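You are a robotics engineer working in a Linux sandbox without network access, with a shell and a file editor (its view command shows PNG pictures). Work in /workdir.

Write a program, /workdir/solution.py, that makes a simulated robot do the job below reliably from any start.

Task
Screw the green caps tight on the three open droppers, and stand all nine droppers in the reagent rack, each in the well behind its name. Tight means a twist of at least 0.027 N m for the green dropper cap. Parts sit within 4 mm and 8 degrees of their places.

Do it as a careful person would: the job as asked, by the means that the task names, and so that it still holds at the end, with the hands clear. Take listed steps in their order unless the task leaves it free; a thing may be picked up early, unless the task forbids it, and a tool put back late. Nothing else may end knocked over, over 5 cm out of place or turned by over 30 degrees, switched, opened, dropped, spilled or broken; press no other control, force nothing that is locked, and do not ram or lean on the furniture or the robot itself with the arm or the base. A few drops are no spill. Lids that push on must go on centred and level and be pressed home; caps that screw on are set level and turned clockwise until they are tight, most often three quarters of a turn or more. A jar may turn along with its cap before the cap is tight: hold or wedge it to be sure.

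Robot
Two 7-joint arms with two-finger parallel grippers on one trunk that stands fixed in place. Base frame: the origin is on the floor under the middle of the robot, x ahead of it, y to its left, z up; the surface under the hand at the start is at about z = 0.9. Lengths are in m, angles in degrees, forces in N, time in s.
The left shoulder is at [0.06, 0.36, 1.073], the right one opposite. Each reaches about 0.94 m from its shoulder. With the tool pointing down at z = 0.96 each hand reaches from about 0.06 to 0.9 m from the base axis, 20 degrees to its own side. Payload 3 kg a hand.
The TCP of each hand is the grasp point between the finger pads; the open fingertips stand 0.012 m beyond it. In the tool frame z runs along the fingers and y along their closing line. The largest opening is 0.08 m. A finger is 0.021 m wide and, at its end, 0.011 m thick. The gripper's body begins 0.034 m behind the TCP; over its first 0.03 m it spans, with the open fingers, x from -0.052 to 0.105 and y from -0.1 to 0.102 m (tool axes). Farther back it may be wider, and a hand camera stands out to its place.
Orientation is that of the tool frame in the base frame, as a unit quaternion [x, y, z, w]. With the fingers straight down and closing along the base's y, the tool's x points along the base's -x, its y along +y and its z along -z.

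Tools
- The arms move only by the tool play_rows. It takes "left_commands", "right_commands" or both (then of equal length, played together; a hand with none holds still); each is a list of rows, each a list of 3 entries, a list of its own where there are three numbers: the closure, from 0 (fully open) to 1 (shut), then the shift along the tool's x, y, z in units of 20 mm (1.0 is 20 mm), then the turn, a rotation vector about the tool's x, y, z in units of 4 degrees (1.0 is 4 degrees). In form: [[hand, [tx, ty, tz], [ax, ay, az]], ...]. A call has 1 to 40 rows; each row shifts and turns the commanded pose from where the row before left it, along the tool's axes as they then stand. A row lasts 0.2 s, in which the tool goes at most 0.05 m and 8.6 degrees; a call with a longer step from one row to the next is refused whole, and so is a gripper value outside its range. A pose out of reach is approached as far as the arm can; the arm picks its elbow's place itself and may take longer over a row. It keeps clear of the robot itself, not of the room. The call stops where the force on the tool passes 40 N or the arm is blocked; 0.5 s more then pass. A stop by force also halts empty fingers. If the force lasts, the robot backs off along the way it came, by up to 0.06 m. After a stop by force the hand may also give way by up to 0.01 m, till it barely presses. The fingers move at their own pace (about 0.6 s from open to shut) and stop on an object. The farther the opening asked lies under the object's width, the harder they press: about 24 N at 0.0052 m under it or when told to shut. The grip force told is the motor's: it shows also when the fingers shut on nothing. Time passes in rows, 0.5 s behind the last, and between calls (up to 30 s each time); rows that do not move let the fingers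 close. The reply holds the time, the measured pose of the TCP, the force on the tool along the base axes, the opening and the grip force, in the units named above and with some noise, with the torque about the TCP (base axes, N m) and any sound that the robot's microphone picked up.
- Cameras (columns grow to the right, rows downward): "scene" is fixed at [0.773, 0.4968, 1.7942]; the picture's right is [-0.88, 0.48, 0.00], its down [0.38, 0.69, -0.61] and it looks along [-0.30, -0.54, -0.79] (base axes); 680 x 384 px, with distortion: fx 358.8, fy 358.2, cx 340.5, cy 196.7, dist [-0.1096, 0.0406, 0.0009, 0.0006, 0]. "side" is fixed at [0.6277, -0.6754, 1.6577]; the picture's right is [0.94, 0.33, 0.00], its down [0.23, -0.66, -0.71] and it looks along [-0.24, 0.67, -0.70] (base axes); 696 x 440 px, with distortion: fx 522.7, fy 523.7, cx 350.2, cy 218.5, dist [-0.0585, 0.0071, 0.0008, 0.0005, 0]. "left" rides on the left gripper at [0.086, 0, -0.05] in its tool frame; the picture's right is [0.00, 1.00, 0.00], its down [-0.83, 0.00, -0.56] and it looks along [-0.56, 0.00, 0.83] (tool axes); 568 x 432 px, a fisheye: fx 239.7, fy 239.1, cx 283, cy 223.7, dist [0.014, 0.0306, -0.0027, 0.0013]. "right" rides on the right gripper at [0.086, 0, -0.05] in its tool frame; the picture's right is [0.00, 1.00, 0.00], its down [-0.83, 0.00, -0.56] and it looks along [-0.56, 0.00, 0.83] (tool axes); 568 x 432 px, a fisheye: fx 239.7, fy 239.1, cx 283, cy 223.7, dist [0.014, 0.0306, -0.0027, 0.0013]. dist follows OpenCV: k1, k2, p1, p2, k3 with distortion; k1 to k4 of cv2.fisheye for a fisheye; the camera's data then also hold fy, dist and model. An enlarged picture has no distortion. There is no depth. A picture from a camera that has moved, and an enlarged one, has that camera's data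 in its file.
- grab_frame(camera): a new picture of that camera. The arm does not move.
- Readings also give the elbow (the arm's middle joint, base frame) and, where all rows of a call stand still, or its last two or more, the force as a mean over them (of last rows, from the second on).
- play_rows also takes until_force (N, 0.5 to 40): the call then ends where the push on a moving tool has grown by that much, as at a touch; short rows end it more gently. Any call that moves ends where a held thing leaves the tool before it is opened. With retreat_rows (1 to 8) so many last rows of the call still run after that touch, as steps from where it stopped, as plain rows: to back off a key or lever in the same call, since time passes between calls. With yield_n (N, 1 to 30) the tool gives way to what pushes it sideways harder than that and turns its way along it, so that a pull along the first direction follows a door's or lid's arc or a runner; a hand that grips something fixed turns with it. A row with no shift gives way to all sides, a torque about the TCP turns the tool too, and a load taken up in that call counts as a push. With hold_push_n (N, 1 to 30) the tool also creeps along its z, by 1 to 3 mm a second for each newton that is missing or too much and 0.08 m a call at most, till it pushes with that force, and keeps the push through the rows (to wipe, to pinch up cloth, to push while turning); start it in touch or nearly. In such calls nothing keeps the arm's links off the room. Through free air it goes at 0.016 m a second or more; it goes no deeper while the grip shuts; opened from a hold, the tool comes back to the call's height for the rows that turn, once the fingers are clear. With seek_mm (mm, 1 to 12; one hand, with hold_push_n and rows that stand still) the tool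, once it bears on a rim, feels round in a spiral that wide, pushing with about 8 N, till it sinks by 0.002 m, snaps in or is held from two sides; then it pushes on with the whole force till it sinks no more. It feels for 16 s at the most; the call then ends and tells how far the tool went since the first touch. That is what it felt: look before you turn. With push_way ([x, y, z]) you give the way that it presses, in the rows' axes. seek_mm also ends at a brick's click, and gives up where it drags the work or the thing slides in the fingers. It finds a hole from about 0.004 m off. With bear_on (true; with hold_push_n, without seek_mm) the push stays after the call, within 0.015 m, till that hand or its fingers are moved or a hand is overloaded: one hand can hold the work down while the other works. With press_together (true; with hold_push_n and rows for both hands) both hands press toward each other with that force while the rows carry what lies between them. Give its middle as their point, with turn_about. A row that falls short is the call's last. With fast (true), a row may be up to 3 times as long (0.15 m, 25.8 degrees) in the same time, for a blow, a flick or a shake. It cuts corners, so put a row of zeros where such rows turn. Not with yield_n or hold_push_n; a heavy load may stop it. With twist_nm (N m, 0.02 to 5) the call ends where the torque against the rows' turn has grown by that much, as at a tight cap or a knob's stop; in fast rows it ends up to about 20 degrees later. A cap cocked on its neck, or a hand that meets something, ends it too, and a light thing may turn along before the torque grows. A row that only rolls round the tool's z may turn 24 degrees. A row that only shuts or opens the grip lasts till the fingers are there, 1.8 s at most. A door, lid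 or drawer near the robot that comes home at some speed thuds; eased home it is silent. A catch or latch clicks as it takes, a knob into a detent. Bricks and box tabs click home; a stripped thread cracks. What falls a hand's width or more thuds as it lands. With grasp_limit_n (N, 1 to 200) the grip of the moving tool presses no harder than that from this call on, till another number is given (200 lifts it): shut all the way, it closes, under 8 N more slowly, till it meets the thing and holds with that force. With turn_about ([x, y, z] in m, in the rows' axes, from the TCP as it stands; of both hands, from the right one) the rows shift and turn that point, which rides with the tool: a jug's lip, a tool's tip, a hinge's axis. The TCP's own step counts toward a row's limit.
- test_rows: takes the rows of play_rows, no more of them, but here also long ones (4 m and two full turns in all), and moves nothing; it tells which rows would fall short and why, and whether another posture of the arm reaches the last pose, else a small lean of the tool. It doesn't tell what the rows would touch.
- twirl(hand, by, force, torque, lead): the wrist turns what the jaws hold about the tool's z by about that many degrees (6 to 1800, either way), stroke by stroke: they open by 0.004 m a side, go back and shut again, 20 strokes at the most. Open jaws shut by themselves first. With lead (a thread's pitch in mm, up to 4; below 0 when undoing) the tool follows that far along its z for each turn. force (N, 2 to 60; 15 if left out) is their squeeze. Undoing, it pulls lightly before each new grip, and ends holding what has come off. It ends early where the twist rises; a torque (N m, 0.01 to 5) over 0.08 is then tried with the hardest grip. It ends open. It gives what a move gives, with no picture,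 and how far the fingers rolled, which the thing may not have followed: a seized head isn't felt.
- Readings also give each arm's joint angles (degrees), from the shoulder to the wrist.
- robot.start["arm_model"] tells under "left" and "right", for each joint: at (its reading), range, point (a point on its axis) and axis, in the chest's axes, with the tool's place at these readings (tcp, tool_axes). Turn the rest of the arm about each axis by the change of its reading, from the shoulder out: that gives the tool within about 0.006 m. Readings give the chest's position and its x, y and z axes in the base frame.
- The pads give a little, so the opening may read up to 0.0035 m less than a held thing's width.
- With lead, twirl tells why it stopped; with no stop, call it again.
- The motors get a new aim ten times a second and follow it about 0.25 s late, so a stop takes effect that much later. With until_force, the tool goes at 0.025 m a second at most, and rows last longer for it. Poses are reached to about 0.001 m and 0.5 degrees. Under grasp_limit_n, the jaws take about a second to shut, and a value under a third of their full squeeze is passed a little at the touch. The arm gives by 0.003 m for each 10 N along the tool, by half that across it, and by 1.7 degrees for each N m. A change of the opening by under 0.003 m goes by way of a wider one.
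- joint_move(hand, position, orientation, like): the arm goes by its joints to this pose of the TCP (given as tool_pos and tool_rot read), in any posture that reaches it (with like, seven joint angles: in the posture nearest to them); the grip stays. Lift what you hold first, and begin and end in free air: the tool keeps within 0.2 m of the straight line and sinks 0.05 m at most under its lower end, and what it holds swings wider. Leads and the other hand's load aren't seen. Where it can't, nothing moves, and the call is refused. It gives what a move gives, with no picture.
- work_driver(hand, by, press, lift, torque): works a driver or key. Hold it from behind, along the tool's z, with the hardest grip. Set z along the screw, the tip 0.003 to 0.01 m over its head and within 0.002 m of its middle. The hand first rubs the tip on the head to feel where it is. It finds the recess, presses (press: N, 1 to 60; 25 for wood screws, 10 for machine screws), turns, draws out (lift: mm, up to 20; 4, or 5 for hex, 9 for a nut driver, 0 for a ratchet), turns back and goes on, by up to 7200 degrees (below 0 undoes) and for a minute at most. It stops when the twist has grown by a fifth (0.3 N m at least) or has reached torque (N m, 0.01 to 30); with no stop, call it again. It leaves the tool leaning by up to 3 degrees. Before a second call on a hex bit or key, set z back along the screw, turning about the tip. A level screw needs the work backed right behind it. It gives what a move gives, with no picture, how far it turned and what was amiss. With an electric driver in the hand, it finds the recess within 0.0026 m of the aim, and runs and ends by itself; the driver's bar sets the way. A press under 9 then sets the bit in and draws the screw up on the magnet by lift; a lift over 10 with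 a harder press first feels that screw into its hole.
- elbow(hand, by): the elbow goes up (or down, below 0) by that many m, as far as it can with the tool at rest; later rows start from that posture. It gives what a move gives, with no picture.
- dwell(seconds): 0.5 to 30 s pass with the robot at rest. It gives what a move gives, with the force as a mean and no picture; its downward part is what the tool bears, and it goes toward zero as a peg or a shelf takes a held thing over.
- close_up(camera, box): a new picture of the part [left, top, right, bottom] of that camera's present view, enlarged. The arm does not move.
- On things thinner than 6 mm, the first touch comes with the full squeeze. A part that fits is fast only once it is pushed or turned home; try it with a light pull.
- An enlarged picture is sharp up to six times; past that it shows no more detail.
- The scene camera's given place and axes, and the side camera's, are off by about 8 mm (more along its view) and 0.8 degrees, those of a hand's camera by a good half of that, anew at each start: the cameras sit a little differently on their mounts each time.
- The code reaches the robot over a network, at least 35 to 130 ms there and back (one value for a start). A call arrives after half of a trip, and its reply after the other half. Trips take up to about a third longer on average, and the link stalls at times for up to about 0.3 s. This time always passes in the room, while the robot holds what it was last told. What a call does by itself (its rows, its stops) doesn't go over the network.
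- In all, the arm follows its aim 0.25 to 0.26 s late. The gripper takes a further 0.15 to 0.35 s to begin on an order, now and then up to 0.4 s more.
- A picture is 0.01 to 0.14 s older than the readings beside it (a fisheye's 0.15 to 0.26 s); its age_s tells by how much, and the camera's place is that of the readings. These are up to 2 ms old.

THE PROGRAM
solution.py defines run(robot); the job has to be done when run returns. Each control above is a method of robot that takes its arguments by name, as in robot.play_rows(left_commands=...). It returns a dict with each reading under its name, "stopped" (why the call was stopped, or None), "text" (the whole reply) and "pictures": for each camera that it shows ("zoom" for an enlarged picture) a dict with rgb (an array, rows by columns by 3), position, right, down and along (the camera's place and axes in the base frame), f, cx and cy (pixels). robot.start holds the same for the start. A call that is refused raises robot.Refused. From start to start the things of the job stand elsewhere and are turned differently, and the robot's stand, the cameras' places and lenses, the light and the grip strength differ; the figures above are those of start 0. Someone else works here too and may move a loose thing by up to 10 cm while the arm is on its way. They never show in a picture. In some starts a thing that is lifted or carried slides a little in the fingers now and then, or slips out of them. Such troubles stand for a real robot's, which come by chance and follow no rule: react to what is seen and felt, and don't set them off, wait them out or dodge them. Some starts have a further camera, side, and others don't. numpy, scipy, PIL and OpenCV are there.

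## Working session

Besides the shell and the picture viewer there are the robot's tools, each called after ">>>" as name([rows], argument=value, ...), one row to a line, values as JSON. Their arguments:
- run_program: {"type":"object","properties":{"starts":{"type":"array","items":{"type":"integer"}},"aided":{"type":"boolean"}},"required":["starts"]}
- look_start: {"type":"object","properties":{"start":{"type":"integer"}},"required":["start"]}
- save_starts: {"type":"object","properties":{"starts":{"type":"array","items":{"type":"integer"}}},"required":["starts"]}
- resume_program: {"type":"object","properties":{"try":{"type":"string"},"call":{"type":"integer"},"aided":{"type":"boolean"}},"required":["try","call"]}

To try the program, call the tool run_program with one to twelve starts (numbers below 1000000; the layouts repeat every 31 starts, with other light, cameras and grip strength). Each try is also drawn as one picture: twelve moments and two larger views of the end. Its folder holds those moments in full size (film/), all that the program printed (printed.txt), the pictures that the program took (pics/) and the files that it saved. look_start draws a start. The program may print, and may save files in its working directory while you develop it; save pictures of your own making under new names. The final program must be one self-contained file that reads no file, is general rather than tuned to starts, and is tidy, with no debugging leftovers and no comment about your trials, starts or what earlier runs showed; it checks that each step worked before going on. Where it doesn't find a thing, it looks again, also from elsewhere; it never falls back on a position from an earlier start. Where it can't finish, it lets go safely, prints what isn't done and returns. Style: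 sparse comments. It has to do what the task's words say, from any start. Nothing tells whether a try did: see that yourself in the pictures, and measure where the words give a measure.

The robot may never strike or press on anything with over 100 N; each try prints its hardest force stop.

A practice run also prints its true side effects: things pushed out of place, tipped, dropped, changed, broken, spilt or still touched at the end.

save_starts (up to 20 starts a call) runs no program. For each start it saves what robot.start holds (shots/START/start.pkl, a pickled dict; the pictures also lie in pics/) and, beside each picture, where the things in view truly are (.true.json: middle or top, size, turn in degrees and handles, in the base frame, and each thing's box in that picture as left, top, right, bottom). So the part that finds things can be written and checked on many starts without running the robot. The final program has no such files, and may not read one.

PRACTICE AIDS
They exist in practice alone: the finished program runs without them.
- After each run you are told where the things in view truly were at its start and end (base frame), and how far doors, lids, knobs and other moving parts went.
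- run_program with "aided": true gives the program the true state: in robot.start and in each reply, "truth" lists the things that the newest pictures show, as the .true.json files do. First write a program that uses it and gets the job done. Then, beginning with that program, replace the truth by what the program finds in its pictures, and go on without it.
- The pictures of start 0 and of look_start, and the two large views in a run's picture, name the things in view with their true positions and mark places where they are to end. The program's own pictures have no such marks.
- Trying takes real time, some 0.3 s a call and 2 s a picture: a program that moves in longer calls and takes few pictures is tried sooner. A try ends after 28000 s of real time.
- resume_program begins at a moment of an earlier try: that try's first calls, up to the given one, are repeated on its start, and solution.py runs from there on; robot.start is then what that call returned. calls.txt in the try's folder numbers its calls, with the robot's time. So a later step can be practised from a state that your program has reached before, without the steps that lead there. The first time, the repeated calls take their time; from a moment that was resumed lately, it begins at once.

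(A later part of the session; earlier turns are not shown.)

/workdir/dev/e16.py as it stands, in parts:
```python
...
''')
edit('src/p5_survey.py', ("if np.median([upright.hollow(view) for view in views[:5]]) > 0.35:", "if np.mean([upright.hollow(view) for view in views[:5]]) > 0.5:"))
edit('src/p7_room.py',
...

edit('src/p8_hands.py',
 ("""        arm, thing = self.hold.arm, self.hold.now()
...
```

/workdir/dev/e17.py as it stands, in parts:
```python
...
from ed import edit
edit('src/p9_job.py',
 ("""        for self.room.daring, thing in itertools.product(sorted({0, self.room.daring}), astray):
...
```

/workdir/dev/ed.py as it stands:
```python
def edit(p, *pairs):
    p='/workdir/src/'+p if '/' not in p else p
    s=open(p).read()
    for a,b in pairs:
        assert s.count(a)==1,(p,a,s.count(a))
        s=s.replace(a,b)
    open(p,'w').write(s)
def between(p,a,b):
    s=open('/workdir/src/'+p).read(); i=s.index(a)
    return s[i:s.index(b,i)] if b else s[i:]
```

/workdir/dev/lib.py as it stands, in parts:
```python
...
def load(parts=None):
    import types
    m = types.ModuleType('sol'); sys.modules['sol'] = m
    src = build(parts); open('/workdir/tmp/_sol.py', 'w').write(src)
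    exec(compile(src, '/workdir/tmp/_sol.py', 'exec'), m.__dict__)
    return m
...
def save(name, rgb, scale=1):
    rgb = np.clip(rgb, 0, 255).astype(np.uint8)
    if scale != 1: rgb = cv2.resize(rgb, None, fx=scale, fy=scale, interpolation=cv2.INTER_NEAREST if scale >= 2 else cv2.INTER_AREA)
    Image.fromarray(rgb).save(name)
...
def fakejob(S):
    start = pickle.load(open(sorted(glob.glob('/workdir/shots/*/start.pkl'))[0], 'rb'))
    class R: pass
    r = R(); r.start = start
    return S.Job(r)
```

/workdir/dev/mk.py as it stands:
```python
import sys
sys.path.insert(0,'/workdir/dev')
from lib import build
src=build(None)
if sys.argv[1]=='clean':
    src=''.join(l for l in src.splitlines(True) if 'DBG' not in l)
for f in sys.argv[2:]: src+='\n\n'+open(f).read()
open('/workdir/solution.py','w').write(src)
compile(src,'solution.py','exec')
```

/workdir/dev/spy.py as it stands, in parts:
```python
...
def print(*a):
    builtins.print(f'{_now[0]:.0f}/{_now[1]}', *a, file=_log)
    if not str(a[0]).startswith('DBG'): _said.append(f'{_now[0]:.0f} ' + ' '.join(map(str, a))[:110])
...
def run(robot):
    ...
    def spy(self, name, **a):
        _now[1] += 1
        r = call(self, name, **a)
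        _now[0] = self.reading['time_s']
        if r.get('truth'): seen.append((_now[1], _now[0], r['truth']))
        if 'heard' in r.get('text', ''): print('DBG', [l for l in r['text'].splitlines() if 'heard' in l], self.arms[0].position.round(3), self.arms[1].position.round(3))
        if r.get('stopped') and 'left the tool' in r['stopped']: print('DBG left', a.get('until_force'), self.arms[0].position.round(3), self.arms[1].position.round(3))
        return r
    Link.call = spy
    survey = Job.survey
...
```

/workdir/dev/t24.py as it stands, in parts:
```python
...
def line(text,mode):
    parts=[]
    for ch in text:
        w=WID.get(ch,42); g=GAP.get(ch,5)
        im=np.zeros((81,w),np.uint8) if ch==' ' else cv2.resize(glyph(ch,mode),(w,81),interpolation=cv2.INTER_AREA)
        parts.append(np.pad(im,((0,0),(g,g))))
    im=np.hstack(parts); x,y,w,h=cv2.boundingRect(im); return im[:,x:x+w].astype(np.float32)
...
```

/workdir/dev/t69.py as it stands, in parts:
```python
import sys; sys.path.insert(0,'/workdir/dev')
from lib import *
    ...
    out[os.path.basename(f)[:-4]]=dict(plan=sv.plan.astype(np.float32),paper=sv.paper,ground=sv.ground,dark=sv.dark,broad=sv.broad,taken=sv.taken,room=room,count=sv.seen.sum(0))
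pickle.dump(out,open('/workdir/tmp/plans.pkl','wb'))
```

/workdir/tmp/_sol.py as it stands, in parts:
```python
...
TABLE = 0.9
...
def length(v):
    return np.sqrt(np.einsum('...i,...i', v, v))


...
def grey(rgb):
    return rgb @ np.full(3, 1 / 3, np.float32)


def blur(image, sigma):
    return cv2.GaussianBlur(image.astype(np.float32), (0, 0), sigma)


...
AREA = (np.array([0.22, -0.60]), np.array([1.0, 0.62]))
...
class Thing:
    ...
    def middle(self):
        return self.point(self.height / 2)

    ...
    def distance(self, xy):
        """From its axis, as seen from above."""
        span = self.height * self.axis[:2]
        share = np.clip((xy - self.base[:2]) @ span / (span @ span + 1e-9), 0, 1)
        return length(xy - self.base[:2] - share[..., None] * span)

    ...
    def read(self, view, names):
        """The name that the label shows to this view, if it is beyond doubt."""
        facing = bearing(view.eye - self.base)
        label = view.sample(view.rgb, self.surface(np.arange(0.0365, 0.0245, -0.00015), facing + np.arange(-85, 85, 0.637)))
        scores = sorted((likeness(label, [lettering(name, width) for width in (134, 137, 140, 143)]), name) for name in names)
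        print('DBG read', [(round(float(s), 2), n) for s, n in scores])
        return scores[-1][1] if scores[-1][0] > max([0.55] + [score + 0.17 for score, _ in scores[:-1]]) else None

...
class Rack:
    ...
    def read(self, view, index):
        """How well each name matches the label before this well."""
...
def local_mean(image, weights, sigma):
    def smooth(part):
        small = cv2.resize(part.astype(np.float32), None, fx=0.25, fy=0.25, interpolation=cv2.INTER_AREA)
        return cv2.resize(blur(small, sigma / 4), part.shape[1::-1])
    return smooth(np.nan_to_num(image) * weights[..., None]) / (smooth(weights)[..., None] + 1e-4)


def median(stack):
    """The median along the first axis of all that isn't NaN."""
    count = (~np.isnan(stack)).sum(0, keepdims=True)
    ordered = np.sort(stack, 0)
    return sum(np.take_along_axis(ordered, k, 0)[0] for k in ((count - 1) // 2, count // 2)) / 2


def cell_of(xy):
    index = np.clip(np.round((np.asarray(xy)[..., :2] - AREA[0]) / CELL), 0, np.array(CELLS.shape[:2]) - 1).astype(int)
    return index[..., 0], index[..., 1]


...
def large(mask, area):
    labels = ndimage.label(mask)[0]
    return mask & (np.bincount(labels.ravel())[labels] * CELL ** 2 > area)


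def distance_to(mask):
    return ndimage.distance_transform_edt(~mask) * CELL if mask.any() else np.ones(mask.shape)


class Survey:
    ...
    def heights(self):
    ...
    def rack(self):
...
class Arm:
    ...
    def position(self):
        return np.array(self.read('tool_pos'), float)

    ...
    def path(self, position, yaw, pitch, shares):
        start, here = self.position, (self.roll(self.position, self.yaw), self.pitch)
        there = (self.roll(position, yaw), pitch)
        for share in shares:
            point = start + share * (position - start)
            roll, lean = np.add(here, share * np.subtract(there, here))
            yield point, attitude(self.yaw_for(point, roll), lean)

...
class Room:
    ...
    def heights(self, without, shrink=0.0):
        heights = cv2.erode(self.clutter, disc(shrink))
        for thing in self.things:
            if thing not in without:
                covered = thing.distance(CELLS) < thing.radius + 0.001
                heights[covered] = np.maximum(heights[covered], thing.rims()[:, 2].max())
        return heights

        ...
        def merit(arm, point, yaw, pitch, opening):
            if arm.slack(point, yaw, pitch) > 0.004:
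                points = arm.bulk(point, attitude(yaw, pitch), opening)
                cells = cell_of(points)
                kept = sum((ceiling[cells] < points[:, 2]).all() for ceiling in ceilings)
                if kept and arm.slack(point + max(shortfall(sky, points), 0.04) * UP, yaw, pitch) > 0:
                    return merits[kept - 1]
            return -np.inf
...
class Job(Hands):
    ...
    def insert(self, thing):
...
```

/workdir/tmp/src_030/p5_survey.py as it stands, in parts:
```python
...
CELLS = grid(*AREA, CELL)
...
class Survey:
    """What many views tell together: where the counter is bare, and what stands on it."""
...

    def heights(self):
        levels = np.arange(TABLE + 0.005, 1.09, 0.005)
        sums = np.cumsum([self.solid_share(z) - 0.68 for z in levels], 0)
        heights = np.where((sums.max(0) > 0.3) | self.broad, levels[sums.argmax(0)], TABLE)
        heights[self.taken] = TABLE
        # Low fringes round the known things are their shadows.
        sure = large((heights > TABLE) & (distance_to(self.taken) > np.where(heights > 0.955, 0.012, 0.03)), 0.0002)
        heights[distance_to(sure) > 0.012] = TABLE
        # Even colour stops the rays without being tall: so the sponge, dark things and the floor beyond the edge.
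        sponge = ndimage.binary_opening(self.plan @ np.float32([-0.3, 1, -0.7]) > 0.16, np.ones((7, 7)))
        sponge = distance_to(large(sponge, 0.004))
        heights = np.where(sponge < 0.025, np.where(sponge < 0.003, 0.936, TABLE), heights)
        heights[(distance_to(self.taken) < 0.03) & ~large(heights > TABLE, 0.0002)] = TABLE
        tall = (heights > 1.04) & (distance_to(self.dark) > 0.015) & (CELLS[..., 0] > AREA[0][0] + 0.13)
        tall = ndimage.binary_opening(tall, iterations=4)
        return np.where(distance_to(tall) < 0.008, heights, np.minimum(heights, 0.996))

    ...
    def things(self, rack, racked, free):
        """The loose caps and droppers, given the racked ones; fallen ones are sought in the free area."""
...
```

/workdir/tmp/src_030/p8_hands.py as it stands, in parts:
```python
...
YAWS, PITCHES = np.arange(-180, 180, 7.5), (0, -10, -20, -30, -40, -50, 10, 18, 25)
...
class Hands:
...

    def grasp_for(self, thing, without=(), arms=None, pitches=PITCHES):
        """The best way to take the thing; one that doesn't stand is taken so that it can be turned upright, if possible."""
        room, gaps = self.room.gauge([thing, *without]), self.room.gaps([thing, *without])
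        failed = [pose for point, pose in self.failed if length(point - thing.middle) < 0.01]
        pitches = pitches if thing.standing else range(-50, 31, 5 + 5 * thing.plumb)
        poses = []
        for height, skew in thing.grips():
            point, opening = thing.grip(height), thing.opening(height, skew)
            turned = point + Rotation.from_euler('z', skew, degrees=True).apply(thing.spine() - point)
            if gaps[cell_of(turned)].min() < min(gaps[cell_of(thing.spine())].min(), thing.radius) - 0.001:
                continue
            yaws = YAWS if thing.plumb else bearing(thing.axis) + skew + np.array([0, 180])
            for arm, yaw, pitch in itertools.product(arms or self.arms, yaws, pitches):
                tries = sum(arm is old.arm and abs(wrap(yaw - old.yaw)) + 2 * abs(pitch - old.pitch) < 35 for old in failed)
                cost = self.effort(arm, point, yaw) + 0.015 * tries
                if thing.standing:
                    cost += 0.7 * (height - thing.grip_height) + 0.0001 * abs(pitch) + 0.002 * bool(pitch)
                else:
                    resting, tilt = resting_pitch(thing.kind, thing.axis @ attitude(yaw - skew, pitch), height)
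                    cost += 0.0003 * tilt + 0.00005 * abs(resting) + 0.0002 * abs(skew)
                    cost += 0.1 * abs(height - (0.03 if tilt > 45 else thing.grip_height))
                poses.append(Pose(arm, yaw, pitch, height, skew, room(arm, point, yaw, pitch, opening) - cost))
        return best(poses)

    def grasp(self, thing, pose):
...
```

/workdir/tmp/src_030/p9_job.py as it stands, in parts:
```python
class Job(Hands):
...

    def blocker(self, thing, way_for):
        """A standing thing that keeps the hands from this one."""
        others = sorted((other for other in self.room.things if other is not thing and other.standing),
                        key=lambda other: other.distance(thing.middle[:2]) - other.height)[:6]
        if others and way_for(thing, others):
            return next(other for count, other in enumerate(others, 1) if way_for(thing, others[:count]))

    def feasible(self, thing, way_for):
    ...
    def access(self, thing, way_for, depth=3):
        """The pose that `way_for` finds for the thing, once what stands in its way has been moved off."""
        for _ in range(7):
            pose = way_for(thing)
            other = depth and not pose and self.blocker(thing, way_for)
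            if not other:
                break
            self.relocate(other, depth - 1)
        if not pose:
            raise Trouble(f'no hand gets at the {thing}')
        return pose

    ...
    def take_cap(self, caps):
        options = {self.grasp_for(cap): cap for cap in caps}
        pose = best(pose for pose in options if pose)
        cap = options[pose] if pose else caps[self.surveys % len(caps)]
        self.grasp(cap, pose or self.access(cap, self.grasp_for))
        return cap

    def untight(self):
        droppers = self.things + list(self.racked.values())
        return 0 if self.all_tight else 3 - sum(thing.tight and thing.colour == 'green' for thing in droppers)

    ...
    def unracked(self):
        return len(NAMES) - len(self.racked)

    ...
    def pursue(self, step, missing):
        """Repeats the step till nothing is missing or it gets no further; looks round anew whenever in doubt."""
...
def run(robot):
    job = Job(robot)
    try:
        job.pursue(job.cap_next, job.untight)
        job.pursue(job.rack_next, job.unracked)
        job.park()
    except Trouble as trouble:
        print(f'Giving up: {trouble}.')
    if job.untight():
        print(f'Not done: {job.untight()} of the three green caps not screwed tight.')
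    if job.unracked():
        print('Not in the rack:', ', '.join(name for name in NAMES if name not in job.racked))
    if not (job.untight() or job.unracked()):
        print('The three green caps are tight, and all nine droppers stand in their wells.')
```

View /workdir/tmp/a.png

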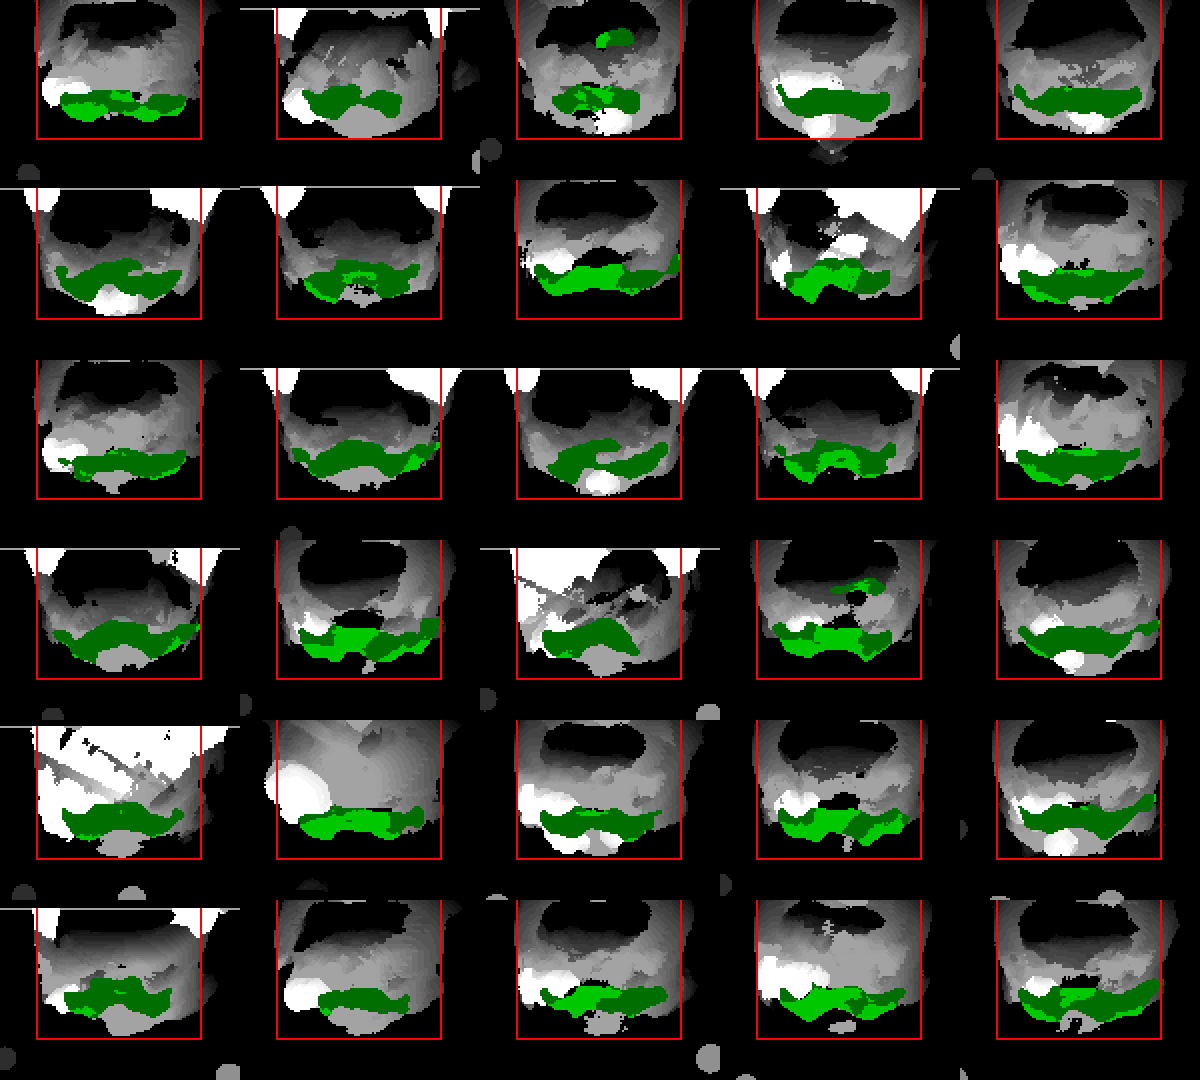

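```bash
cd /workdir; export MALLOC_TRIM_THRESHOLD_=2000000000 MALLOC_MMAP_THRESHOLD_=2000000000; cat > dev/t70.py <<'E'
import sys; sys.path.insert(0,'/workdir/dev')
from lib import *
S=load(); D=pickle.load(open('/workdir/tmp/plans.pkl','rb')); ims=[]; full=[]
for n,d in list(D.items()):
    plan=d['plan']; room=d['room']; h=room.heights([])
    tone=S.grey(plan)
    grain=S.blur(np.minimum(abs(tone-S.blur(tone,1.5)),0.016),2.5)
    smooth=(grain<0.72*np.median(grain[d['ground']&~d['paper']]))&(abs(plan).max(-1)<0.3)&~d['paper']
    smooth=S.large(smooth,0.0006)
    smooth=S.ndimage.binary_propagation(smooth&(room.clutter>0.94),mask=smooth)
    veil=S.distance_to(smooth)<0.022
    im=np.repeat(((h-0.9)/0.15*255).clip(0,255)[...,None],3,-1)
    im[veil&(h<0.975)]=(0,200,0); im[smooth]=(0,90,0)
    c=room.rack.centre+[0.532,0.16]; i,j=S.cell_of(c)
    im=np.ascontiguousarray(im); cv2.rectangle(im,(int(j-41),int(i-40)),(int(j+41),int(i+40)),(255,0,0),1)
    lab,k=S.ndimage.label(veil&(h<0.975)); extra=[(np.round(S.AREA[0]+S.CELL*np.array(S.ndimage.center_of_mass(lab==q)),2).tolist(),int((lab==q).sum())) for q in range(1,k+1) if (lab==q).sum()>30]
    print(n[-3:],[(p,a) for p,a in extra if S.length(np.array(p)-c)>0.1 and abs(p[1])<0.5],end='; ')
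    ims.append(cv2.copyMakeBorder(im,0,100,0,0,0)[i-60:i+30,j-60:j+60][::-1,::-1])
save('tmp/a.png',np.vstack([np.hstack(ims[i:i+10]) for i in range(0,30,10)]))
E
python3 dev/t70.py && echo done
```

```text
101 [([0.27, 0.39], 2839), ([0.91, 0.49], 548), ([0.93, 0.16], 596), ([0.95, 0.36], 1898)]; 102 [([0.95, 0.38], 975), ([0.94, 0.46], 40)]; 103 [([0.28, -0.38], 2505), ([0.97, -0.45], 48), ([0.99, -0.38], 171)]; 104 [([0.27, 0.26], 7221), ([0.27, -0.39], 569), ([0.97, 0.18], 854)]; 105 [([0.26, 0.41], 814), ([0.26, -0.36], 969)]; 106 []; 107 [([0.24, 0.33], 79)]; 108 [([0.26, 0.28], 5406)]; 109 [([0.25, 0.36], 172)]; 110 [([0.27, 0.41], 1349), ([0.26, -0.4], 130), ([0.91, 0.34], 372), ([0.97, 0.14], 1117)]; 111 [([0.26, 0.15], 1655), ([0.26, 0.41], 763), ([0.91, 0.48], 277), ([0.95, 0.35], 2574), ([0.93, 0.16], 592), ([0.99, 0.33], 53)]; 112 [([0.97, 0.23], 534)]; 106 []; 107 [([0.25, 0.34], 184)]; 110 [([0.27, 0.4], 1586), ([0.91, 0.34], 360), ([0.96, -0.49], 810), ([0.97, 0.13], 1018)]; 112 []; t56 [([0.29, 0.37], 5651), ([0.89, 0.42], 109), ([0.94, 0.35], 76), ([0.97, 0.17], 1108)]; t58 [([0.25, 0.35], 284), ([0.31, 0.44], 1936), ([0.95, 0.45], 2255)]; 113 [([0.26, 0.14], 1797), ([0.25, 0.37], 1293), ([0.25, -0.38], 319), ([0.89, 0.47], 53), ([0.94, 0.43], 621)]; 114 [([0.27, 0.18], 3703), ([0.28, 0.4], 2704), ([0.27, -0.41], 284), ([0.94, 0.43], 295), ([0.97, 0.23], 1073)]; 115 [([0.25, 0.34], 157)]; 116 [([0.26, 0.41], 724), ([0.92, 0.48], 373), ([0.95, 0.37], 1333), ([0.93, 0.16], 588), ([0.94, 0.27], 66), ([0.96, -0.43], 929)]; 117 [([0.26, 0.06], 886), ([0.25, -0.37], 394), ([0.96, -0.44], 1933)]; 118 [([0.27, 0.12], 3048), ([0.26, -0.33], 113), ([0.27, -0.39], 361), ([0.92, 0.44], 1388), ([0.98, 0.18], 929)]; 119 [([0.28, 0.28], 8883), ([0.97, 0.18], 886)]; 120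 []; 121 [([0.89, 0.47], 144)]; 122 [([0.27, 0.42], 1111), ([0.26, -0.3], 431), ([0.94, -0.44], 3608), ([0.97, 0.14], 1005)]; 123 [([0.25, -0.33], 1223), ([0.25, 0.16], 1408), ([0.25, -0.49], 348), ([0.95, -0.48], 1128)]; 124 [([0.26, 0.15], 2227), ([0.27, 0.42], 1095), ([0.26, -0.36], 587), ([0.89, 0.42], 110), ([0.95, -0.46], 1389)]; done
```

View /workdir/tmp/a.png

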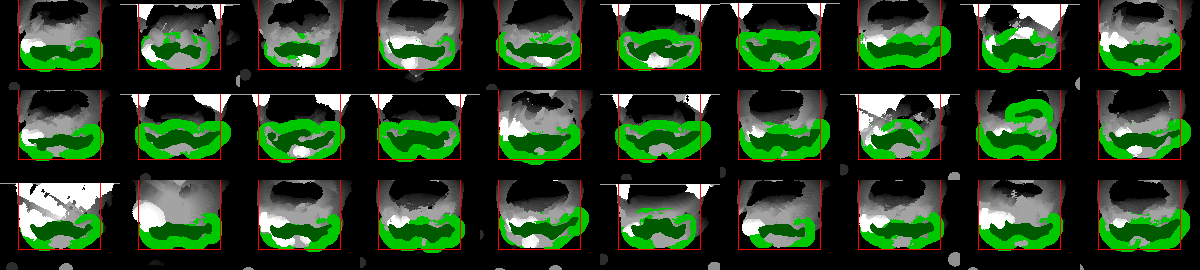

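```bash
cd /workdir; export MALLOC_TRIM_THRESHOLD_=2000000000 MALLOC_MMAP_THRESHOLD_=2000000000; python3 - <<'E'
import sys; sys.path.insert(0,'dev')
from ed import edit
edit('dev/t70.py',("""    tone=S.grey(plan)
    grain=S.blur(np.minimum(abs(tone-S.blur(tone,1.5)),0.016),2.5)
    smooth=(grain<0.72*np.median(grain[d['ground']&~d['paper']]))&(abs(plan).max(-1)<0.3)&~d['paper']
    smooth=S.large(smooth,0.0006)
    smooth=S.ndimage.binary_propagation(smooth&(room.clutter>0.94),mask=smooth)
    veil=S.distance_to(smooth)<0.022
""","""    grain=S.blur(np.minimum(abs(plan-S.blur(plan,1.5)),0.016),2.5)
    smooth=(S.grey(grain)<0.7*S.grey(S.local_mean(grain,d['ground']&~d['paper'],40)))&(abs(plan).max(-1)<0.35)&~d['paper']
    smooth=S.large(smooth,0.0006)
    smooth=S.ndimage.binary_propagation(smooth&(room.clutter>0.94),mask=smooth)
    print(int(smooth.sum()),end=' ')
    veil=S.distance_to(smooth)<0.018
"""))
E
python3 dev/t70.py && echo done
```

```text
3911 101 [([0.92, 0.49], 414)]; 1809 102 []; 1356 103 [([0.27, -0.38], 556)]; 2564 104 [([0.27, 0.43], 852), ([0.26, -0.39], 278), ([0.93, 0.37], 31), ([0.95, 0.44], 162), ([0.95, 0.35], 35)]; 663 105 []; 1193 106 []; 1461 107 [([0.24, 0.33], 79)]; 1980 108 []; 1743 109 [([0.25, 0.36], 142)]; 2683 110 [([0.91, 0.34], 349)]; 3704 111 [([0.93, 0.48], 160)]; 1449 112 [([0.25, 0.35], 331)]; 1170 106 []; 1491 107 [([0.25, 0.34], 165)]; 2529 110 []; 1442 112 [([0.23, 0.33], 31), ([0.25, 0.35], 164)]; 2152 t56 [([0.27, 0.42], 745)]; 2214 t58 [([0.24, 0.35], 239)]; 1185 113 [([0.25, -0.38], 164), ([0.92, 0.44], 241)]; 1610 114 [([0.26, -0.41], 189), ([0.92, 0.44], 107), ([0.97, 0.24], 765)]; 2014 115 [([0.24, 0.34], 129)]; 4138 116 [([0.88, 0.48], 41), ([0.91, 0.27], 34), ([0.94, 0.49], 242), ([0.95, 0.33], 315), ([0.94, 0.36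], 107), ([0.94, 0.27], 66)]; 2408 117 []; 1951 118 [([0.26, -0.41], 44), ([0.27, -0.37], 107)]; 1697 119 [([0.89, 0.42], 48)]; 1539 120 []; 2854 121 [([0.89, 0.47], 46)]; 3209 122 [([0.26, 0.42], 726), ([0.26, -0.3], 310), ([0.95, -0.49], 532)]; 2550 123 [([0.26, -0.39], 166)]; 2028 124 [([0.89, 0.42], 47)]; done
```

View /workdir/tmp/a.png

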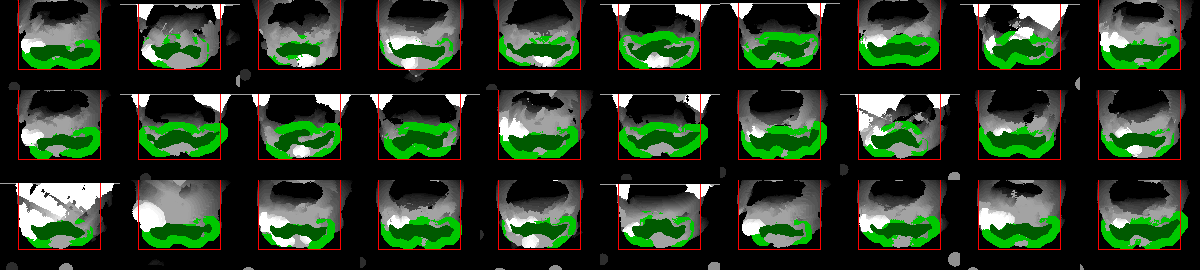

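```bash
cd /workdir; export MALLOC_TRIM_THRESHOLD_=2000000000 MALLOC_MMAP_THRESHOLD_=2000000000; python3 - <<'E'
import sys; sys.path.insert(0,'dev')
from ed import edit
edit('p5_survey.py',("""    def heights(self):
""","""    def milky(self, solid):
        \"\"\"Where the solid things go on in the counter's own tone and hide only its grain.\"\"\"
        grain = blur(np.minimum(abs(self.plan - blur(self.plan, 1.5)), 0.016), 2.5)
        smooth = grey(grain) < 0.7 * grey(local_mean(grain, self.ground & ~self.paper, 40))
        smooth = large(smooth & (abs(self.plan).max(-1) < 0.35) & ~self.paper, 0.0006)
        return ndimage.binary_propagation(smooth & solid, mask=smooth)

    def heights(self):
"""),("""        heights[distance_to(sure) > 0.012] = TABLE
""","""        heights[distance_to(sure) > 0.012] = TABLE
        inland = CELLS[..., 0] > AREA[0][0] + 0.13
        heights = np.maximum(heights, np.where(distance_to(self.milky((heights > 0.94) & inland)) < 0.018, 0.976, TABLE))
"""),("""        tall = (heights > 1.04) & (distance_to(self.dark) > 0.015) & (CELLS[..., 0] > AREA[0][0] + 0.13)
        tall = ndimage.binary_opening(tall, iterations=4)
""","""        tall = ndimage.binary_opening((heights > 1.04) & (distance_to(self.dark) > 0.015) & inland, iterations=4)
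"""))
edit('p8_hands.py',("""    def grasp_for(self, thing, without=(), arms=None, pitches=PITCHES):""","""    def failures(self, thing):
        return [pose for point, pose in self.failed if length(point - thing.middle) < 0.01]

    def grasp_for(self, thing, without=(), arms=None, pitches=PITCHES):"""),
("""        failed = [pose for point, pose in self.failed if length(point - thing.middle) < 0.01]
        pitches = pitches if thing.standing else range(-50, 31, 5 + 5 * thing.plumb)
        poses = []
""","""        pitches = pitches if thing.standing else range(-50, 31, 5 + 5 * thing.plumb)
        failed, poses = self.failures(thing), []
"""))
edit('p9_job.py',("""    def blocker(self, thing, way_for):
        \"\"\"A standing thing that keeps the hands from this one.\"\"\"
        others = sorted((other for other in self.room.things if other is not thing and other.standing),
                        key=lambda other: other.distance(thing.middle[:2]) - other.height)[:6]
        if others and way_for(thing, others):
            return next(other for count, other in enumerate(others, 1) if way_for(thing, others[:count]))
""","""    def blocker(self, thing, way_for, least=-np.inf):
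        \"\"\"A standing thing that keeps the hands from any way to this one with more than the least merit.\"\"\"
        def opens(count):
            pose = way_for(thing, others[:count])
            return pose and pose.merit > least

        others = sorted((other for other in self.room.things if other is not thing and other.standing),
                        key=lambda other: other.distance(thing.middle[:2]) - other.height)[:6]
        if others and opens(len(others)):
            return next(other for count, other in enumerate(others, 1) if opens(count))
"""),("""            other = depth and not pose and self.blocker(thing, way_for)
            if not other:
                break
""","""            hindered = depth and (not pose or len(self.failures(thing)) > 1)
            other = hindered and self.blocker(thing, way_for, pose.merit + 0.008 if pose else -np.inf)
            if not other or (pose and not self.grasp_for(other)):
                break
"""),("""        self.grasp(cap, pose or self.access(cap, self.grasp_for))
""","""        self.grasp(cap, pose if pose and not self.failures(cap) else self.access(cap, self.grasp_for))
"""),("""        job.pursue(job.cap_next, job.untight)
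        job.pursue(job.rack_next, job.unracked)
""","""        # A cap that could not be got at may be within reach once the other droppers are out of the way.
        for _ in range(2):
            job.pursue(job.cap_next, job.untight)
            job.pursue(job.rack_next, lambda: job.unracked() - job.untight())
"""))
E
cat > dev/t71.py <<'E'
import sys; sys.path.insert(0,'/workdir/dev')
from lib import *
S=load(); P=print; S.print=lambda *a:None
D=pickle.load(open('/workdir/tmp/plans.pkl','rb')); job=fakejob(S)
def chain(job,t,depth=3):
    out=[]; gone=[]
    for _ in range(7):
        p=job.grasp_for(t)
        if p: return out,p
        o=depth and job.blocker(t,job.grasp_for)
        if not o: return out,None
        sub,q=chain(job,o,depth-1); out+=sub
        if not q: return out,None
        out.append(o); job.room.things.remove(o)
for n,d in D.items():
    if n.startswith('029'): continue
    room=d['room']; job.room=room; sv=S.Survey.__new__(S.Survey); sv.plan,sv.ground,sv.paper=d['plan'],d['ground'],d['paper']
    allt=list(room.things); line=[]
    for veil in (0,1):
        if veil:
            inland=S.CELLS[...,0]>0.35
            v=(S.distance_to(sv.milky((room.clutter>0.94)&inland))<0.018)&(room.clutter!=0.936)
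            room.clutter=np.maximum(room.clutter,np.where(v,0.976,0.9))
        res=[]
        for t in allt:
            if t.kind=='cap' and S.length(t.middle[:2]-room.rack.centre-[0.532,0.16])<0.21:
                room.things=[o for o in allt if o.kind!='cap' or o is t]
                moved,p=chain(job,t); res.append(f'{len(moved)}:'+(f'{p.merit:.3f}/{p.pitch}' if p else 'NONE'))
        line.append(' '.join(res))
    P(n[-3:],' -> '.join(line),flush=True)
E
time python3 dev/t71.py
```

```text
101 0:0.011/0 0:0.011/0 -> 0:0.008/18 0:0.011/0
102  -> 
103 1:0.008/10 -> 1:0.008/10
104 0:0.000/10 -> 0:0.000/10
105 0:0.003/0 -> 0:0.003/0
106 1:0.008/10 -> 1:0.004/18
107  -> 
108  -> 
109  -> 
110  -> 
111 0:0.008/18 -> 0:0.008/18
112 0:-0.034/-20 -> 0:-0.034/-20
113 1:-0.029/10 -> 1:-0.032/-40
114 0:0.011/0 -> 0:0.011/0
115 1:-0.001/25 -> 1:-0.001/25
116  -> 
117 0:-0.014/25 -> 0:-0.014/25
118 0:0.008/10 -> 0:0.008/10
119 0:0.004/10 2:-0.033/-50 -> 0:0.004/10 2:-0.033/-50
120 0:0.006/-30 -> 0:0.006/-30
121 0:0.011/0 -> 0:0.011/0
122 0:-0.010/25 -> 0:-0.010/25
123 0:-0.000/18 -> 0:-0.000/18
124  -> 
real	1m55.442s
user	1m55.053s
sys	0m0.552s
```

```bash
cd /workdir; python3 - <<'E'
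import sys; sys.path.insert(0,'dev')
from ed import edit
edit('p5_survey.py',("& inland)) < 0.018, 0.976","& inland)) < 0.021, 0.976"))
edit('dev/spy.py',("""        return r
""","""        if r.get('stopped') and 'amount asked' not in r['stopped']: print('DBG STOP', name, {k: v for k, v in a.items() if 'commands' not in k}, r['stopped'][:150], [(x.position.round(3), x.read('wrist_force')) for x in self.arms])
        return r
"""))
E
python3 dev/mk.py all dev/spy.py
```

```text
(no output)
```

>>> run_program(starts=[113,119], aided=true)

```text
start 113: the program ran to its end; ended at 1089 s after 552 calls; force stops 0; side effects: none; picture: runs/031_start113/film.png
truly, at the start (base frame, m): thiosulfate dropper middle [0.643, 0.309, 0.941], turned -97.0 degrees; alkalinity dye dropper middle [0.652, 0.23, 0.941], turned -70.0 degrees; acid titrant dropper middle [0.64, 0.15, 0.941], turned -85.0 degrees; dpd buffer dropper middle [0.589, 0.003, 0.94], turned -94.0 degrees; dpd dye dropper middle [0.656, -0.161, 0.94], turned 59.0 degrees; phenol red dropper middle [0.509, -0.066, 0.94], turned -152.0 degrees; calcium buffer dropper middle [0.757, 0.057, 0.94], turned -80.0 degrees; calcium dye dropper middle [0.647, 0.0, 0.94], turned -95.0 degrees; edta titrant dropper middle [0.712, -0.04, 0.94], turned -111.0 degrees; green dropper cap middle [0.804, 0.159, 0.913], turned 93.0 degrees; green dropper cap middle [0.705, 0.072, 0.913], turned -77.0 degrees; green dropper cap middle [0.766, -0.002, 0.913], turned 68.0 degrees; yellow dropper cap middle [0.656, -0.161, 0.971], turned 59.0 degrees; blue dropper cap middle [0.712, -0.04, 0.971], turned -111.0 degrees; red dropper cap middle [0.509, -0.066, 0.971], turned -152.0 degrees; photometer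 vial middle [0.54, -0.22, 0.936], turned -90.0 degrees
truly, at the end (base frame, m): thiosulfate dropper middle [0.41, -0.095, 0.947], turned -96.0 degrees; alkalinity dye dropper middle [0.409, -0.153, 0.947], turned -50.0 degrees; acid titrant dropper middle [0.409, -0.21, 0.947], turned -102.0 degrees; dpd buffer dropper middle [0.409, -0.267, 0.947], turned -42.0 degrees; dpd dye dropper middle [0.409, -0.324, 0.947], turned -68.0 degrees; phenol red dropper middle [0.348, -0.125, 0.947], turned -137.0 degrees; calcium buffer dropper middle [0.347, -0.182, 0.947], turned -88.0 degrees; calcium dye dropper middle [0.348, -0.238, 0.947], turned -50.0 degrees; edta titrant dropper middle [0.348, -0.294, 0.947], turned -93.0 degrees; green dropper cap middle [0.409, -0.21, 0.979], turned 93.0 degrees; green dropper cap middle [0.41, -0.095, 0.979], turned 42.0 degrees; green dropper cap middle [0.409, -0.153, 0.979], turned 110.0 degrees; yellow dropper cap middle [0.409, -0.324, 0.978], turned -68.0 degrees; sample cup middle [0.53, 0.65, 0.939], turned -90.0 degrees; spare paper towel middle [0.34, -0.68, 0.9]; blue dropper cap middle [0.348, -0.294, 0.978], turned -93.0 degrees
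truly, parts that move: power button slides from 0 (shut) to 3 (open) mm: -0 at the start, -0 to -0 on the way, -0 at the end; zero button slides from 0 (shut) to 3 (open) mm: -0 at the start, -0 to -0 on the way, -0 at the end; photometer lid turns from 0 (shut) to 88 (open) degrees: 0 at the start, 0 to 0 on the way, 0 at the end; read button slides from 0 (shut) to 3 (open) mm: -0 at the start, -0 to -0 on the way, -0 at the end
1089 The three green caps are tight, and all nine droppers stand in their wells. | real 2329 cpu 221

start 119: the program ran to its end; ended at 1040 s after 544 calls; force stops 0; side effects: none; picture: runs/031_start119/film.png
truly, at the start (base frame, m): thiosulfate dropper middle [0.651, 0.25, 0.941], turned -45.0 degrees; alkalinity dye dropper middle [0.662, 0.195, 0.941], turned 174.0 degrees; acid titrant dropper middle [0.64, 0.1, 0.941], turned -85.0 degrees; dpd buffer dropper middle [0.517, -0.158, 0.94], turned 23.0 degrees; dpd dye dropper middle [0.611, -0.16, 0.94], turned -117.0 degrees; phenol red dropper middle [0.66, -0.015, 0.94], turned -85.0 degrees; calcium buffer dropper middle [0.768, -0.022, 0.94], turned -119.0 degrees; calcium dye dropper middle [0.792, -0.24, 0.94], turned 100.0 degrees; edta titrant dropper middle [0.773, -0.134, 0.94], turned -105.0 degrees; green dropper cap middle [0.627, 0.353, 0.913], turned -56.0 degrees; green dropper cap middle [0.818, 0.08, 0.913], turned -20.0 degrees; green dropper cap middle [0.848, 0.022, 0.913], turned -117.0 degrees; yellow dropper cap middle [0.611, -0.16, 0.971], turned -117.0 degrees; yellow dropper cap middle [0.517, -0.158, 0.971], turned 23.0 degrees; photometer vial middle [0.54, -0.27, 0.936], turned -90.0 degrees; photometer vial middle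 [0.53, -0.34, 0.936], turned -90.0 degrees
truly, at the end (base frame, m): thiosulfate dropper middle [0.409, -0.147, 0.947], turned -105.0 degrees; alkalinity dye dropper middle [0.41, -0.202, 0.947], turned -54.0 degrees; acid titrant dropper middle [0.41, -0.26, 0.947], turned -124.0 degrees; dpd buffer dropper middle [0.41, -0.317, 0.947], turned 22.0 degrees; dpd dye dropper middle [0.409, -0.374, 0.947], turned -125.0 degrees; phenol red dropper middle [0.347, -0.175, 0.947], turned -32.0 degrees; calcium buffer dropper middle [0.349, -0.231, 0.947], turned -89.0 degrees; calcium dye dropper middle [0.347, -0.289, 0.947], turned 130.0 degrees; edta titrant dropper middle [0.348, -0.346, 0.947], turned -100.0 degrees; green dropper cap middle [0.41, -0.26, 0.979], turned 31.0 degrees; green dropper cap middle [0.409, -0.147, 0.979], turned 45.0 degrees; green dropper cap middle [0.41, -0.202, 0.979], turned -48.0 degrees; yellow dropper cap middle [0.409, -0.374, 0.978], turned -125.0 degrees; blue dropper cap middle [0.348, -0.346, 0.978], turned -100.0 degrees; sample cup middle [0.53, 0.6, 0.939], turned -90.0 degrees; yellow dropper cap middle [0.41, -0.317, 0.978], turned 22.0 degrees
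truly, parts that move: zero button slides from 0 (shut) to 3 (open) mm: -0 at the start, -0 to -0 on the way, -0 at the end; power button slides from 0 (shut) to 3 (open) mm: -0 at the start, -0 to -0 on the way, -0 at the end; photometer lid turns from 0 (shut) to 88 (open) degrees: 0 at the start, 0 to 0 on the way, 0 at the end
1040 The three green caps are tight, and all nine droppers stand in their wells. | real 2295 cpu 202
```

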